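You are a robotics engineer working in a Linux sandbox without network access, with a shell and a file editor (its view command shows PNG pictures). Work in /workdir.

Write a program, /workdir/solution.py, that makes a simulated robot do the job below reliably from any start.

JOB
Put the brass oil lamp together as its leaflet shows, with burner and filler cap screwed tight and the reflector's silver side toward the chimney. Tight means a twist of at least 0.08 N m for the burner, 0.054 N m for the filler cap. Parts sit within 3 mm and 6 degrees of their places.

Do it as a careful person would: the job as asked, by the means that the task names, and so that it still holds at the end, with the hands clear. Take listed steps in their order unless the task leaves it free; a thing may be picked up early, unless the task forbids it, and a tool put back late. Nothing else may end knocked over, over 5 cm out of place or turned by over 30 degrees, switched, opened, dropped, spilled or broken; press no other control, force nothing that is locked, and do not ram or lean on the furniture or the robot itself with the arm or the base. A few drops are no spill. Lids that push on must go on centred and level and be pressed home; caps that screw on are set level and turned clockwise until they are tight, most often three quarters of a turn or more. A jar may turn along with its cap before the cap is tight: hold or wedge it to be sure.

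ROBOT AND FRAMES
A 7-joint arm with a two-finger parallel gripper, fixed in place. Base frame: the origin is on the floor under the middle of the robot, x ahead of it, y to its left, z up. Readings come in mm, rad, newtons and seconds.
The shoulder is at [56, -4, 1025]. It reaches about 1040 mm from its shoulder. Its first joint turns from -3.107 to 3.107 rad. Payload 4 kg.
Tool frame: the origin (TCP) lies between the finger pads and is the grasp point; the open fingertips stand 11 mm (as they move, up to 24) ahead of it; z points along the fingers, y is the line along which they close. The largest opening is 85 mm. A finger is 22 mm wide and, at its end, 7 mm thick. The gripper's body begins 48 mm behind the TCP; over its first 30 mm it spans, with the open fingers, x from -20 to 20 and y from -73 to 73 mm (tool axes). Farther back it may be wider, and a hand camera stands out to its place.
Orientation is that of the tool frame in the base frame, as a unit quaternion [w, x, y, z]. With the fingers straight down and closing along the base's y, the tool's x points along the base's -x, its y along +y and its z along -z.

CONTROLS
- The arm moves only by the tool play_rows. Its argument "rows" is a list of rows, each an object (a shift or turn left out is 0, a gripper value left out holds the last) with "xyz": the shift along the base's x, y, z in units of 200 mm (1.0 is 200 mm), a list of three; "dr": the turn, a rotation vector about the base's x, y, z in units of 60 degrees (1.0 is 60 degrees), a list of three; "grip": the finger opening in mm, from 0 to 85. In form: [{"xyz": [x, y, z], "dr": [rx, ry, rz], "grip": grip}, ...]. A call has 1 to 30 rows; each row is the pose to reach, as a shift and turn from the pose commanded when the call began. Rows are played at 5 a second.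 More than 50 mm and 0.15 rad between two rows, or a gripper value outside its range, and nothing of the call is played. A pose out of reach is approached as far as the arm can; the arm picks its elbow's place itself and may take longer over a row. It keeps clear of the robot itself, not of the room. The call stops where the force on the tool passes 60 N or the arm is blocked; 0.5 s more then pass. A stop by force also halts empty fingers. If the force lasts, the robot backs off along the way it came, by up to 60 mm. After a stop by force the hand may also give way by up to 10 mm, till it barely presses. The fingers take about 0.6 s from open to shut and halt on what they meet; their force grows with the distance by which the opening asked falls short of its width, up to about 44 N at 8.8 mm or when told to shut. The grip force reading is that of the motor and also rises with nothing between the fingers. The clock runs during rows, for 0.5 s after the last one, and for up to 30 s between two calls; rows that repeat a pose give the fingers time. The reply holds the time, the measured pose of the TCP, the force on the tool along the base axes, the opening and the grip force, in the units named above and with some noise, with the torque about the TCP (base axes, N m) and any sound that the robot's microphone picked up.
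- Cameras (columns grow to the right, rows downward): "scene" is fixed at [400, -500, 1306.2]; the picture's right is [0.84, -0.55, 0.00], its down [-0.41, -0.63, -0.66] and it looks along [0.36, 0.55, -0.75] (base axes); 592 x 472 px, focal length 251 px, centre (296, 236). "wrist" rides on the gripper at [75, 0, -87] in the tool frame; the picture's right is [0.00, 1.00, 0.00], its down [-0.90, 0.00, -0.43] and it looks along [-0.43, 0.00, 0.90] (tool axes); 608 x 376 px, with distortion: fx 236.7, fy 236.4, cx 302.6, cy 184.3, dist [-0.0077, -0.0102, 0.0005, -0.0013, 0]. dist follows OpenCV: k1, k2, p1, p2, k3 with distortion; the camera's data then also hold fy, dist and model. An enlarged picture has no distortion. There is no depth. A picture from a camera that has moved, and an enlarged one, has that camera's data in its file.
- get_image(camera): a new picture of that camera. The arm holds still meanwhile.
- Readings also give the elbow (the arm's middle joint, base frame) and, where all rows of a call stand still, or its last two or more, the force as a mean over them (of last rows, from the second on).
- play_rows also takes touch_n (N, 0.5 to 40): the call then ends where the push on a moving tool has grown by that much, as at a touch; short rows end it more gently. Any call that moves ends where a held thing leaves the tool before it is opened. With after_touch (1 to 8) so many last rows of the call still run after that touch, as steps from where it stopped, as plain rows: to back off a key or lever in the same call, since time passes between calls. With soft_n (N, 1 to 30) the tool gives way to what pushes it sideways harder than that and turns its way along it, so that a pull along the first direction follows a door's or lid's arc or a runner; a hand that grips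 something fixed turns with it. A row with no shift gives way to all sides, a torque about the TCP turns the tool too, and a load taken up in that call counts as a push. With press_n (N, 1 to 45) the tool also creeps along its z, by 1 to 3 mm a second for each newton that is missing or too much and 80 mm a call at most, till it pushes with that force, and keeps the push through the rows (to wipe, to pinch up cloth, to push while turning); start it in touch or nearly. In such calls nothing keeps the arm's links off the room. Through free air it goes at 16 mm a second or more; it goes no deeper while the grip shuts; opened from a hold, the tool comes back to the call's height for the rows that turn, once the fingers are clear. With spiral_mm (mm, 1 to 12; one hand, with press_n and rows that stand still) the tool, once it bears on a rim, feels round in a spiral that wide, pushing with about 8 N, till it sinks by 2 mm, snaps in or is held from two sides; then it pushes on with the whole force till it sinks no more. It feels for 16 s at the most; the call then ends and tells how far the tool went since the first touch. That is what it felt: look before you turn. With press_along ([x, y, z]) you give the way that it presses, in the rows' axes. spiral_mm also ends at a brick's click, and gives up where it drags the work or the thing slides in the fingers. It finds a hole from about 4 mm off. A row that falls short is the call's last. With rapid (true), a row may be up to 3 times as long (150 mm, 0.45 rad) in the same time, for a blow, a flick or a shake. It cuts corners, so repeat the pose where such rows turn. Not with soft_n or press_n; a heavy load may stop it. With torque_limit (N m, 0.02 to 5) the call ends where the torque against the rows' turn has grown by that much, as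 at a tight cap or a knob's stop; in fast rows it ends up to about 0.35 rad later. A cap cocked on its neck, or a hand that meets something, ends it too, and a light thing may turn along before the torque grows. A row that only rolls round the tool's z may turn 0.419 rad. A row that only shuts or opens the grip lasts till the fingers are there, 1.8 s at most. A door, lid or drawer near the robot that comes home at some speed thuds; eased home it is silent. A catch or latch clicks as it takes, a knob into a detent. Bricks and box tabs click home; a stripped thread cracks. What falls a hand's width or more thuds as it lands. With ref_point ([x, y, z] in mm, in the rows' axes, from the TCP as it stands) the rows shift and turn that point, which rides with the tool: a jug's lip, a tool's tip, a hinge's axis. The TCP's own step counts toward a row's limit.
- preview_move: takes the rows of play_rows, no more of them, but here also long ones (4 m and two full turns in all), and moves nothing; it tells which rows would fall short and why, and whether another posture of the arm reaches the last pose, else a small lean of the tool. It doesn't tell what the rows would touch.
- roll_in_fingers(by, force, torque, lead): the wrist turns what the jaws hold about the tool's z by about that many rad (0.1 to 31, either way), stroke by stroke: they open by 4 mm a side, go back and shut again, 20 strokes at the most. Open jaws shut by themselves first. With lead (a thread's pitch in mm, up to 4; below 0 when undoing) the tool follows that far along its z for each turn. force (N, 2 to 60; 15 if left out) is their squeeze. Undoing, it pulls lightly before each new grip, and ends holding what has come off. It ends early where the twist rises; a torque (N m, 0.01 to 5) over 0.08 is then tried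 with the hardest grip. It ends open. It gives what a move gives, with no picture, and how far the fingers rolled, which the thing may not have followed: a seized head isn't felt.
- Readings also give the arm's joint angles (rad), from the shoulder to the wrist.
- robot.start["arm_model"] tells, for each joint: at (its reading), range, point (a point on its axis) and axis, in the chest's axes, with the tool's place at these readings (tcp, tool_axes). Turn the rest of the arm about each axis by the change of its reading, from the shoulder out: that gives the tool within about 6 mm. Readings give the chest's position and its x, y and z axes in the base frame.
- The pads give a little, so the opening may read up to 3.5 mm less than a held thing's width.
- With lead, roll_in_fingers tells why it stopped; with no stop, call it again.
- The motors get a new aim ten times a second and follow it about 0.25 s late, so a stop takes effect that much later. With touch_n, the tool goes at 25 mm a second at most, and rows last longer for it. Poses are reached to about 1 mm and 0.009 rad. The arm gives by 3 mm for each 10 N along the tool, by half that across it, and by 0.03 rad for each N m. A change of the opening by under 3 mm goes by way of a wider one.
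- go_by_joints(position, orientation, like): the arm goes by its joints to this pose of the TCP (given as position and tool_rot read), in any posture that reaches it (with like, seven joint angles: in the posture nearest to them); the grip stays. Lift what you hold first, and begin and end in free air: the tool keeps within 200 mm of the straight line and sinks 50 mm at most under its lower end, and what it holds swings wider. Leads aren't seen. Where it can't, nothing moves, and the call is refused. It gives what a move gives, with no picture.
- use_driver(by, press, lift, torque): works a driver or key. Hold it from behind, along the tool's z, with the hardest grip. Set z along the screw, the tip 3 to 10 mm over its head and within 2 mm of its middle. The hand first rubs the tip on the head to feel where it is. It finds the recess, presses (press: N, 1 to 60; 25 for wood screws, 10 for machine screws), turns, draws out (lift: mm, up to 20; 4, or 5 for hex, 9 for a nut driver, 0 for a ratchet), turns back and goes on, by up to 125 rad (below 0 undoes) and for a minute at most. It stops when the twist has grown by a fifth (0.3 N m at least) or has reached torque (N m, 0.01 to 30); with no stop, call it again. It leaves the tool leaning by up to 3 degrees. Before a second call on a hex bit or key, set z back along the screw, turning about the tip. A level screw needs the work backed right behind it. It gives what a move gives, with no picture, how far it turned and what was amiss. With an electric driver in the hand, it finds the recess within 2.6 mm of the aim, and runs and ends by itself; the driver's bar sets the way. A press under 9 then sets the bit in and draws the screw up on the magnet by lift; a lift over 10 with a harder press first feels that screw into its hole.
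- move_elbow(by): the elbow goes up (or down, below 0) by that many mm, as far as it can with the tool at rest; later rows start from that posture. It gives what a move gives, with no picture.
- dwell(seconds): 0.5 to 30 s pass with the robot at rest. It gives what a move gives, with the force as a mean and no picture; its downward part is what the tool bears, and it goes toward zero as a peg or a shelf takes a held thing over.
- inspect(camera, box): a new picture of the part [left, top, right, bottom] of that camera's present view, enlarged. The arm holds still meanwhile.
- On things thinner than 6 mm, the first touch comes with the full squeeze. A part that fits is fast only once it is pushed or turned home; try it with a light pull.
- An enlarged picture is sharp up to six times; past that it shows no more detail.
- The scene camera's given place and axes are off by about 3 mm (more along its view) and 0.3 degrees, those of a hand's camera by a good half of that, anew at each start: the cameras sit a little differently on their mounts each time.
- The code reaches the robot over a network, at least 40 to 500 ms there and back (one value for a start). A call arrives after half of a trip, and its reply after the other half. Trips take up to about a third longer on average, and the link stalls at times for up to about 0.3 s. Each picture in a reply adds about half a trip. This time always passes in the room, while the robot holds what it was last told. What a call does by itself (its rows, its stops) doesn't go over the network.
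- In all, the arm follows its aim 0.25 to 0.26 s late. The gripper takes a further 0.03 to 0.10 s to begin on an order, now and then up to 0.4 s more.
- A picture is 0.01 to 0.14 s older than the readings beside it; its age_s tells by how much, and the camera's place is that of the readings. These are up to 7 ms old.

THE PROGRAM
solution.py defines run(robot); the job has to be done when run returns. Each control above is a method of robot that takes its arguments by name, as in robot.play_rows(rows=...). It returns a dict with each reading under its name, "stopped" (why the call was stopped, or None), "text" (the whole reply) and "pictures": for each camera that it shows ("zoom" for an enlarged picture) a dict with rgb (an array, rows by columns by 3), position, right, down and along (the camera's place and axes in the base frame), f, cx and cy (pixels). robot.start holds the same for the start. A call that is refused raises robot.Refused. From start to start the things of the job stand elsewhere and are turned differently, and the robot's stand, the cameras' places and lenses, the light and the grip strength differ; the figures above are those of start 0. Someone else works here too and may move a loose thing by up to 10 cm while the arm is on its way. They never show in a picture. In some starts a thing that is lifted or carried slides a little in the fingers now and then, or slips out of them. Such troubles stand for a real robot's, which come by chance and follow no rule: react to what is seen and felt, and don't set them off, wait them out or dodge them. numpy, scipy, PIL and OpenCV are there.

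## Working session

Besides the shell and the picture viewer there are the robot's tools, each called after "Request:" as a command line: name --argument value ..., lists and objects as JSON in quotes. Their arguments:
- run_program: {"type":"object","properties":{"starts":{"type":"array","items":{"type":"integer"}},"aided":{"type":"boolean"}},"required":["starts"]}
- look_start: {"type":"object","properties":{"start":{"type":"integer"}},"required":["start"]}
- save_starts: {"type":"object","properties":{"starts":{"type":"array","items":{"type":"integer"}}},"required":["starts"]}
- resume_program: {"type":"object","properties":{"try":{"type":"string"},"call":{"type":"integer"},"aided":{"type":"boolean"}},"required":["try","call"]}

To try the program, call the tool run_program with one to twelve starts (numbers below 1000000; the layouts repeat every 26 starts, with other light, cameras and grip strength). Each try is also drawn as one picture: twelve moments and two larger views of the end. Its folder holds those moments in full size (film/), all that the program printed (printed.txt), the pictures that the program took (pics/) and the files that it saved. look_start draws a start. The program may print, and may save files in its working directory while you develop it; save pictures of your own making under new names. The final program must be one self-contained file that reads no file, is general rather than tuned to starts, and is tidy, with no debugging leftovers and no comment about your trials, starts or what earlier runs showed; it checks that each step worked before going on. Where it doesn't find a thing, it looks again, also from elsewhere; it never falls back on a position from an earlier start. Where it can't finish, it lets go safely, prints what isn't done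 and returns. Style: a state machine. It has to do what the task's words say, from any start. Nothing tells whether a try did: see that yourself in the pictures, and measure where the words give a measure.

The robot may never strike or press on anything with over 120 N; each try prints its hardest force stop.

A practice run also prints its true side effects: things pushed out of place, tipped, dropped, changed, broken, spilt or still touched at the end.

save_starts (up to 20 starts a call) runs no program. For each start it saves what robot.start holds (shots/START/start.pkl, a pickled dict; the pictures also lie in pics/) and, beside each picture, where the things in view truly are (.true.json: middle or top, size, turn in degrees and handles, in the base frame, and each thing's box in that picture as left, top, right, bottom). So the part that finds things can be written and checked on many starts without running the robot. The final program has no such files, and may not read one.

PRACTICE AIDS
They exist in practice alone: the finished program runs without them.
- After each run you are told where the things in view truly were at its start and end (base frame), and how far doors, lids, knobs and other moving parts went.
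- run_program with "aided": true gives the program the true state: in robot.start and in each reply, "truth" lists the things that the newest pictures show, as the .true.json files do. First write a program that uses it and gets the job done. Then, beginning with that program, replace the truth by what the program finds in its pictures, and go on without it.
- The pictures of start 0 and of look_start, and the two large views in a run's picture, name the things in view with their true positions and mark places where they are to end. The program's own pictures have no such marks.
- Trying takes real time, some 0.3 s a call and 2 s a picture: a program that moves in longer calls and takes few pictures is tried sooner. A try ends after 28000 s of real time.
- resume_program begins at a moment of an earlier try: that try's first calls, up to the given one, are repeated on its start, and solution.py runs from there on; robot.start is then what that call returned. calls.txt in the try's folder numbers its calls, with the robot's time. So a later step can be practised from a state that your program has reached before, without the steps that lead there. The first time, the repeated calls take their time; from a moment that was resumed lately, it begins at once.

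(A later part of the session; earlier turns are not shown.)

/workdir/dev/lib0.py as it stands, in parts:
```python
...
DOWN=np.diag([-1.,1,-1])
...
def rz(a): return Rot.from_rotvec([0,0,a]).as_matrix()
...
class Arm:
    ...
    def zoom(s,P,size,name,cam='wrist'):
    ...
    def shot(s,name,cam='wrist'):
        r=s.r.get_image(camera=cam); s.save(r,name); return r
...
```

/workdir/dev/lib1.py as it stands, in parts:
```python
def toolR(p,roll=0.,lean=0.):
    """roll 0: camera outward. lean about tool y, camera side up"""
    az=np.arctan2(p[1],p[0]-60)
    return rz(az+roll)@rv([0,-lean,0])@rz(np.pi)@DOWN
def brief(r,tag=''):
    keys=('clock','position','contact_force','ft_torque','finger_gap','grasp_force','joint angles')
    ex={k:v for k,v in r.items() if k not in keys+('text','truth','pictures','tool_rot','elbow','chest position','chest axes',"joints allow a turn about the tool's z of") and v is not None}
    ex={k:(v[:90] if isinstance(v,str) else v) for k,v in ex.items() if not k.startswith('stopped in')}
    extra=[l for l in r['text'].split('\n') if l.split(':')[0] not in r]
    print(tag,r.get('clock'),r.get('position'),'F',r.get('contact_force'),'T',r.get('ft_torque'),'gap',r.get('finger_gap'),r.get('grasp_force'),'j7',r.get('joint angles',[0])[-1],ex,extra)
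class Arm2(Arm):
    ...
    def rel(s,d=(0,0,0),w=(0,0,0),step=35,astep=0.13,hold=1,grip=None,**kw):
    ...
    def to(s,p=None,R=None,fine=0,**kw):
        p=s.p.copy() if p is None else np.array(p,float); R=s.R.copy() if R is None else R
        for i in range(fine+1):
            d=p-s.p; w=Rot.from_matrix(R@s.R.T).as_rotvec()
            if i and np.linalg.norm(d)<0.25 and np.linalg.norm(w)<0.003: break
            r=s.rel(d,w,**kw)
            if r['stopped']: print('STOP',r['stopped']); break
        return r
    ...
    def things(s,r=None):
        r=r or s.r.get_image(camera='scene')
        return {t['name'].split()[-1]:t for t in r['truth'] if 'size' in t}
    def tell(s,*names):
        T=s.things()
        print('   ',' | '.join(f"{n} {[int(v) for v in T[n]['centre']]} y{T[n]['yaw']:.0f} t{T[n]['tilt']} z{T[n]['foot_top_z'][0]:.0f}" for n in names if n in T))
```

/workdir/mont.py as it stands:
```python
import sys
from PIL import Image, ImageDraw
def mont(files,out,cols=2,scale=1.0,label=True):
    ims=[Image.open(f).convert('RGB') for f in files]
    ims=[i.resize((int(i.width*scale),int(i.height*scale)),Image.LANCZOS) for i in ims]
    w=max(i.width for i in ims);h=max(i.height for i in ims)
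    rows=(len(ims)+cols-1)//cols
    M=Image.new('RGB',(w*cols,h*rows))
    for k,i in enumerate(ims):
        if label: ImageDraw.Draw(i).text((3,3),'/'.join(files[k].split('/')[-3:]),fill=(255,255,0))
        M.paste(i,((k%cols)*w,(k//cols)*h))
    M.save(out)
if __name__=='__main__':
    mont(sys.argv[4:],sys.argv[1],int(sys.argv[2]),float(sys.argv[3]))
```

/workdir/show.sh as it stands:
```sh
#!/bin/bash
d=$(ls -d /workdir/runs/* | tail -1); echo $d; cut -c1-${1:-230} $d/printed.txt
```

Request:
resume_program --try "runs/013_start5" --call 254 --aided true

```text
start 5: the program ran to its end; ended at 378 s after 29 calls; force stops 0; side effects: oil lamp mirror is still touched; picture: runs/014_start5/film.png
truly, at the start (base frame, mm): lamp base middle [535.0, 57.0, 777.0], turned 126.0 degrees; round wick middle [521.0, 211.0, 767.0], turned -83.0 degrees; flame dome middle [534.0, -190.0, 757.0], turned -2.0 degrees; round reflector middle [571.0, 217.0, 803.0], turned -83.0 degrees; glass chimney middle [648.0, -125.0, 822.0], turned 131.0 degrees; filler cap middle [528.0, -65.0, 747.0], turned -64.0 degrees; burner middle [441.0, -136.0, 762.0], turned 93.0 degrees; lamp parts block middle [516.0, 210.0, 751.0], turned -83.0 degrees; oil lamp leaflet middle [845.0, -11.0, 873.0], turned -101.0 degrees
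truly, at the end (base frame, mm): lamp base middle [538.0, 58.0, 777.0], turned 109.0 degrees; flame dome middle [538.0, 58.0, 844.0], turned -5.0 degrees; round reflector middle [573.0, 218.0, 916.0], turned -83.0 degrees; glass chimney middle [648.0, -125.0, 822.0], turned 131.0 degrees; filler cap middle [562.0, 24.0, 803.0], turned -12.0 degrees; burner middle [538.0, 58.0, 820.0], turned -10.0 degrees; lamp parts block middle [516.0, 210.0, 751.0], turned -83.0 degrees; oil lamp leaflet middle [845.0, -11.0, 873.0], turned -101.0 degrees; blender middle [860.0, 510.0, 975.0], turned 90.0 degrees
truly, parts that move: brown mailer left inner wall turns from 90 (shut) to 0 (open) degrees: -0 at the start, -0 to -0 on the way, -0 at the end; brown mailer left wall top turns from 90 (shut) to 0 (open) degrees: -0 at the start, -0 to -0 on the way, -0 at the end; brown mailer left outer wall turns from 90 (shut) to 0 (open) degrees: -0 at the start, -0 to -0 on the way, -0 at the end; brown mailer left back ear turns from 90 (shut) to 0 (open) degrees: 0 at the start, 0 to 0 on the way, 0 at the end; brown mailer left lid wing turns from 90 (shut) to 0 (open) degrees: 0 at the start, 0 to 0 on the way, 0 at the end; brown mailer lid turns from 90 (shut) to 0 (open) degrees: -0 at the start, -0 to -0 on the way, -0 at the end; brown mailer tuck flap turns from 90 (shut) to 0 (open) degrees: -0 at the start, -0 to -0 on the way, -0 at the end
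touch 351.0 [538.7, 56.7, 884.8] F [-0.8, -0.2, 0.2] T [-0.03, 0.04, 0.0] gap 0.1 24.4 j7 -0.508 {'stopped': 'stopped in row 6: the force on the tool changed by as much as was asked; the commanded pos'} []
press 353.1 [538.9, 56.8, 884.4] F [-4.9, -2.7, 20.7] T [-0.07, 0.21, -0.03] gap 0.1 24.2 j7 -0.511 {'mean force': [-4.5, -1.73, 17.37]} []
    dome [539, 58, 844] y-5 t0 z827 | wick [538, 58, 832] y-81 t0 z808
 361.3 [571.6, 217.0, 850.2] F [0.4, 0.6, 0.8] T [0.0, 0.04, -0.01] gap 34.1 0.0 j7 0.665 {} []
grip 363.1 [571.3, 217.6, 850.3] F [-0.1, -0.1, 0.3] T [0.0, -0.04, 0.0] gap 20.1 0.0 j7 0.665 {'mean force': [0.07, 0.05, 0.14]} []
    reflector [571, 217, 803] y-83 t2 z745
grip 364.8 [571.3, 217.6, 850.4] F [-0.2, -0.3, -0.2] T [-0.01, 0.03, -0.01] gap 12.3 0.1 j7 0.665 {'mean force': [0.36, 0.18, -0.1]} []
    reflector [571, 217, 803] y-83 t2 z745
grip 366.3 [571.3, 217.6, 850.4] F [-0.1, -0.2, 0.0] T [0.0, 0.0, -0.02] gap 8.0 0.1 j7 0.665 {'mean force': [0.09, 0.1, 0.01]} []
    reflector [572, 217, 803] y-83 t1 z745
grip 367.8 [571.3, 217.6, 850.4] F [-0.1, 0.1, -0.2] T [-0.03, 0.0, 0.02] gap 6.0 5.3 j7 0.665 {'mean force': [0.12, 0.14, -0.13]} []
    reflector [573, 218, 803] y-83 t0 z745
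grip 374.1 [571.3, 217.6, 850.4] F [-0.7, 0.2, 0.4] T [0.0, -0.02, -0.02] gap 6.0 5.2 j7 0.665 {'mean force': [-0.01, 0.09, -0.08]} []
    reflector [573, 218, 803] y-83 t0 z745
lift 375.3 [571.2, 217.8, 862.5] F [0.4, 0.2, -0.2] T [-0.02, 0.03, -0.02] gap 6.0 5.3 j7 0.675 {} []
lift 376.8 [571.3, 217.4, 963.6] F [0.0, 0.3, -0.3] T [-0.02, 0.0, -0.01] gap 6.0 5.2 j7 0.759 {} []
    reflector [573, 218, 916] y-83 t0 z858
[[-0.126  0.992  0.   ]
 [ 0.992  0.126 -0.006]
 [-0.006 -0.    -1.   ]]
```

```bash
cd /workdir; ./show.sh 150 | head -12; d=$(ls -d runs/* | tail -1); python3 mont.py m.png 2 1 $d/{r0,r1,r2,r3}.png; tail -1 $d/calls.txt
```

```text
/workdir/runs/014_start5
touch 351.0 [538.7, 56.7, 884.8] F [-0.8, -0.2, 0.2] T [-0.03, 0.04, 0.0] gap 0.1 24.4 j7 -0.508 {'stopped': 'stopped in row 6: the force on the tool 
press 353.1 [538.9, 56.8, 884.4] F [-4.9, -2.7, 20.7] T [-0.07, 0.21, -0.03] gap 0.1 24.2 j7 -0.511 {'mean force': [-4.5, -1.73, 17.37]} []
    dome [539, 58, 844] y-5 t0 z827 | wick [538, 58, 832] y-81 t0 z808
 361.3 [571.6, 217.0, 850.2] F [0.4, 0.6, 0.8] T [0.0, 0.04, -0.01] gap 34.1 0.0 j7 0.665 {} []
grip 363.1 [571.3, 217.6, 850.3] F [-0.1, -0.1, 0.3] T [0.0, -0.04, 0.0] gap 20.1 0.0 j7 0.665 {'mean force': [0.07, 0.05, 0.14]} []
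    reflector [571, 217, 803] y-83 t2 z745
grip 364.8 [571.3, 217.6, 850.4] F [-0.2, -0.3, -0.2] T [-0.01, 0.03, -0.01] gap 12.3 0.1 j7 0.665 {'mean force': [0.36, 0.18, -0.1]} []
    reflector [571, 217, 803] y-83 t2 z745
grip 366.3 [571.3, 217.6, 850.4] F [-0.1, -0.2, 0.0] T [0.0, 0.0, -0.02] gap 8.0 0.1 j7 0.665 {'mean force': [0.09, 0.1, 0.01]} []
    reflector [572, 217, 803] y-83 t1 z745
grip 367.8 [571.3, 217.6, 850.4] F [-0.1, 0.1, -0.2] T [-0.03, 0.0, 0.02] gap 6.0 5.3 j7 0.665 {'mean force': [0.12, 0.14, -0.13]} []
283 377.8 s inspect
```

View /workdir/m.png

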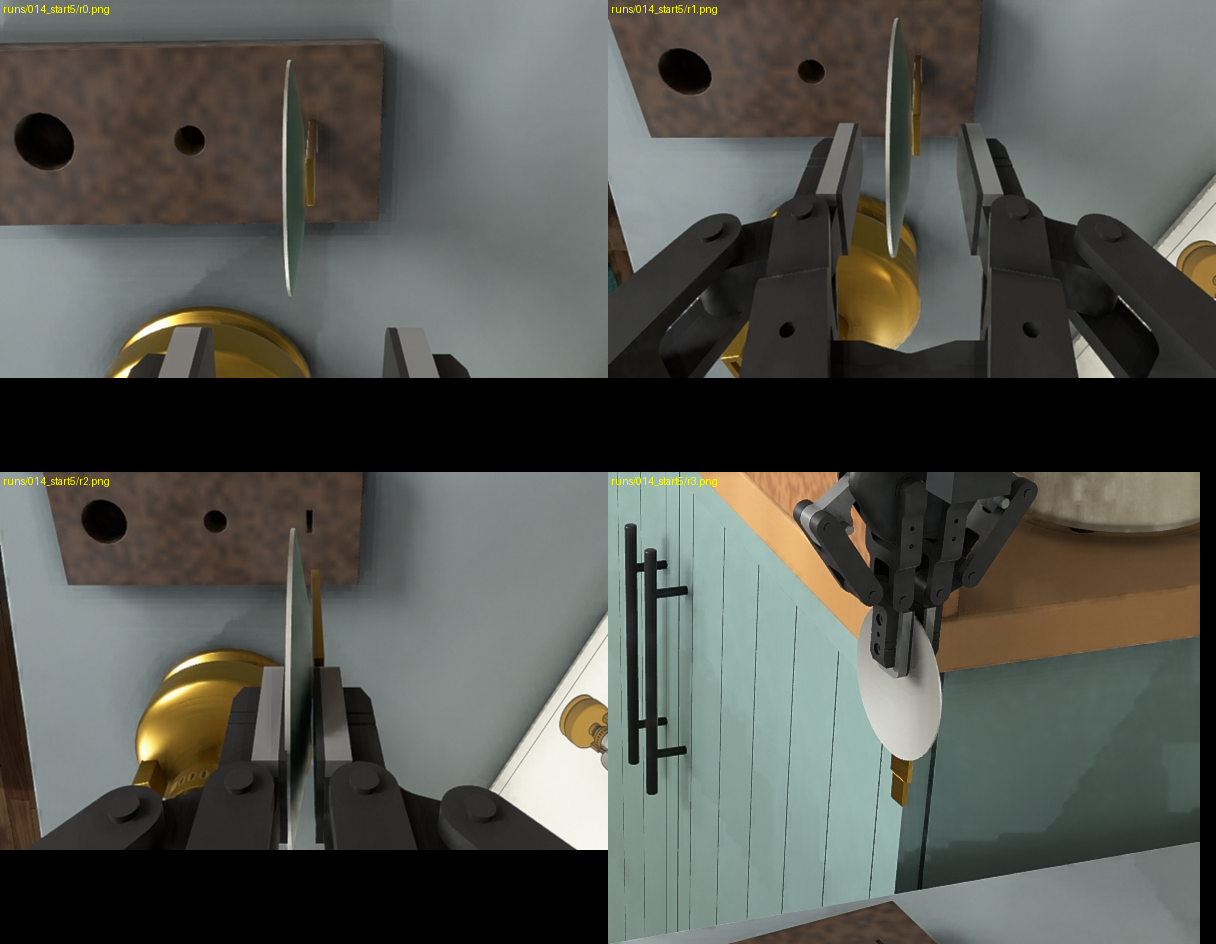

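```bash
cd /workdir; cat > dev/e10.py <<'E'
def run(robot):
    a=Arm2(robot); a.grip=0; T=a.things()
    B=np.array(T['base']['centre']); by=np.radians(T['base']['yaw'])
    n=rz(by)@[0,1,0]; S=B+41.5*n; R=rz(by)@DOWN
    a.to([a.p[0],a.p[1],980]); a.rel(w=[0,0,-np.radians(168)]); brief(a.to([S[0],S[1],980],R))
    brief(a.to([S[0],S[1],924],R,fine=1)); a.zoom(a.p-[0,0,95],80,'r4'); a.zoom(a.p-[0,0,95],80,'r5','scene')
    brief(a.rel([0,0,-25],step=2,touch_n=3),'touch'); a.tell('reflector','base')
    r=a.rel(press_n=10,hold=5,spiral_mm=3); brief(r,'press'); a.tell('reflector','base')
    a.rel([0,0,4]); a.rel(grip=22); a.rel([0,0,90]); a.tell('reflector','base'); a.zoom(B+[0,0,70],150,'r6')
    c=np.array(T['chimney']['centre'],float); a.grip=60; R=toolR(c,0,0.0)
    a.to([c[0],c[1],1010],R); a.shot('c0')
    brief(a.to([c[0],c[1],890],R,fine=1))
    brief(a.rel(grip=0,hold=2),'grip')
    brief(a.rel([0,0,130],hold=8),'lift'); a.tell('chimney'); a.zoom(a.p-[0,0,70],120,'c1')
    brief(a.to([B[0],B[1],1020],toolR(B,0),fine=1)); a.zoom(a.p-[0,0,140],100,'c2')
    brief(a.rel([0,0,-55],step=2,touch_n=3),'touch'); a.tell('chimney','base')
    brief(a.rel(press_n=10,hold=5),'press'); a.tell('chimney','base','dome')
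    a.rel([0,0,4]);a.rel(grip=56); a.rel([0,0,70]); a.tell('chimney','reflector'); a.zoom(B+[0,0,110],290,'c3','scene')
E
cat dev/lib0.py dev/lib1.py dev/e10.py > solution.py
```

```text
(no output)
```

Request:
resume_program --try "runs/014_start5" --call 283 --aided true

```text
start 5: the program ran to its end; ended at 442 s after 39 calls; force stops 0; side effects: none; picture: runs/015_start5/film.png
truly, at the start (base frame, mm): lamp base middle [535.0, 57.0, 777.0], turned 126.0 degrees; round wick middle [521.0, 211.0, 767.0], turned -83.0 degrees; flame dome middle [534.0, -190.0, 757.0], turned -2.0 degrees; round reflector middle [571.0, 217.0, 803.0], turned -83.0 degrees; glass chimney middle [648.0, -125.0, 822.0], turned 131.0 degrees; filler cap middle [528.0, -65.0, 747.0], turned -64.0 degrees; burner middle [441.0, -136.0, 762.0], turned 93.0 degrees; lamp parts block middle [516.0, 210.0, 751.0], turned -83.0 degrees; oil lamp leaflet middle [845.0, -11.0, 873.0], turned -101.0 degrees
truly, at the end (base frame, mm): lamp base middle [538.0, 58.0, 777.0], turned 109.0 degrees; round wick middle [538.0, 58.0, 832.0], turned -81.0 degrees; flame dome middle [539.0, 58.0, 844.0], turned -5.0 degrees; round reflector middle [499.0, 44.0, 855.0], turned 109.0 degrees; glass chimney middle [538.0, 58.0, 910.0], turned 150.0 degrees; filler cap middle [562.0, 24.0, 803.0], turned -12.0 degrees; burner middle [538.0, 58.0, 820.0], turned -10.0 degrees; lamp parts block middle [516.0, 210.0, 751.0], turned -83.0 degrees; oil lamp leaflet middle [845.0, -11.0, 873.0], turned -101.0 degrees
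truly, parts that move: brown mailer left inner wall turns from 90 (shut) to 0 (open) degrees: -0 at the start, -0 to -0 on the way, -0 at the end; brown mailer left wall top turns from 90 (shut) to 0 (open) degrees: -0 at the start, -0 to -0 on the way, -0 at the end; brown mailer left back ear turns from 90 (shut) to 0 (open) degrees: 0 at the start, 0 to 0 on the way, 0 at the end; brown mailer left lid wing turns from 90 (shut) to 0 (open) degrees: 0 at the start, 0 to 0 on the way, 0 at the end; brown mailer left outer wall turns from 90 (shut) to 0 (open) degrees: -0 at the start, -0 to -0 on the way, -0 at the end; brown mailer left front ear turns from 90 (shut) to 0 (open) degrees: -0 at the start, -0 to -0 on the way, -0 at the end
 386.7 [498.3, 44.9, 981.5] F [-0.4, 0.6, -0.4] T [0.04, -0.02, -0.01] gap 6.0 5.4 j7 -1.588 {} []
 389.0 [499.6, 44.0, 922.8] F [-0.6, -0.4, -0.2] T [-0.03, -0.05, 0.01] gap 6.0 4.9 j7 -1.607 {} []
touch 393.0 [499.4, 43.9, 902.6] F [-0.7, -0.9, -0.1] T [-0.02, 0.11, 0.01] gap 6.0 5.6 j7 -1.639 {'stopped': 'stopped in row 12: the force on the tool changed by as much as was asked; the commanded po'} []
    reflector [498, 44, 855] y109 t1 z797 | base [538, 58, 777] y109 t0 z740
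press 410.5 [498.4, 41.8, 897.9] F [-0.5, -0.1, 7.3] T [0.0, -0.02, -0.01] gap 6.0 5.3 j7 -1.621 {'mean force': [-0.93, 0.06, 7.29], 'the tool went since the first touch': [-1.5, -1.7, -3.4]} []
    reflector [497, 43, 856] y109 t1 z796 | base [538, 58, 777] y109 t0 z740
    reflector [499, 44, 855] y109 t3 z797 | base [538, 58, 777] y109 t0 z740
 420.6 [647.3, -125.5, 890.4] F [-0.4, 0.5, -0.2] T [-0.01, 0.02, 0.02] gap 60.1 0.0 j7 -0.309 {} []
grip 422.3 [647.3, -125.0, 890.6] F [-0.4, 0.6, 0.2] T [0.0, 0.03, 0.0] gap 36.5 34.9 j7 -0.316 {'mean force': [-0.04, -0.03, 0.1]} []
lift 425.3 [648.3, -124.8, 1020.0] F [0.7, -0.4, -1.2] T [-0.02, 0.02, -0.04] gap 36.5 34.2 j7 -0.237 {'mean force': [-0.04, 0.15, -0.61]} []
    chimney [649, -125, 953] y131 t0 z870
 429.2 [537.8, 58.3, 1019.8] F [-0.2, 1.1, -0.8] T [0.01, 0.0, -0.01] gap 36.5 34.6 j7 -0.339 {} []
touch 435.0 [537.7, 57.9, 976.9] F [-0.5, 0.2, 0.5] T [0.05, 0.0, -0.03] gap 36.5 34.7 j7 -0.375 {'stopped': 'stopped in row 24: the force on the tool changed by as much as was asked; the commanded po'} []
    chimney [538, 58, 910] y150 t0 z827 | base [538, 58, 777] y109 t0 z740
press 437.1 [538.0, 57.9, 976.9] F [-2.2, -1.4, 9.4] T [0.06, 0.1, -0.01] gap 36.5 34.9 j7 -0.375 {'mean force': [-1.32, -0.75, 7.9]} []
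    chimney [539, 58, 910] y150 t0 z827 | base [538, 58, 777] y109 t0 z740 | dome [539, 58, 844] y-5 t0 z827
    chimney [538, 58, 910] y150 t0 z827 | reflector [499, 44, 855] y109 t3 z797
```

```bash
cd /workdir; ./show.sh 330 | head -9; d=$(ls -d runs/* | tail -1); python3 mont.py m.png 3 1 $d/{r4,r6,c0,c1,c2,c3}.png; tail -1 $d/calls.txt
```

```text
/workdir/runs/015_start5
 386.7 [498.3, 44.9, 981.5] F [-0.4, 0.6, -0.4] T [0.04, -0.02, -0.01] gap 6.0 5.4 j7 -1.588 {} []
 389.0 [499.6, 44.0, 922.8] F [-0.6, -0.4, -0.2] T [-0.03, -0.05, 0.01] gap 6.0 4.9 j7 -1.607 {} []
touch 393.0 [499.4, 43.9, 902.6] F [-0.7, -0.9, -0.1] T [-0.02, 0.11, 0.01] gap 6.0 5.6 j7 -1.639 {'stopped': 'stopped in row 12: the force on the tool changed by as much as was asked; the commanded po'} []
    reflector [498, 44, 855] y109 t1 z797 | base [538, 58, 777] y109 t0 z740
press 410.5 [498.4, 41.8, 897.9] F [-0.5, -0.1, 7.3] T [0.0, -0.02, -0.01] gap 6.0 5.3 j7 -1.621 {'mean force': [-0.93, 0.06, 7.29], 'the tool went since the first touch': [-1.5, -1.7, -3.4]} []
    reflector [497, 43, 856] y109 t1 z796 | base [538, 58, 777] y109 t0 z740
    reflector [499, 44, 855] y109 t3 z797 | base [538, 58, 777] y109 t0 z740
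 420.6 [647.3, -125.5, 890.4] F [-0.4, 0.5, -0.2] T [-0.01, 0.02, 0.02] gap 60.1 0.0 j7 -0.309 {} []
322 441.7 s inspect
```

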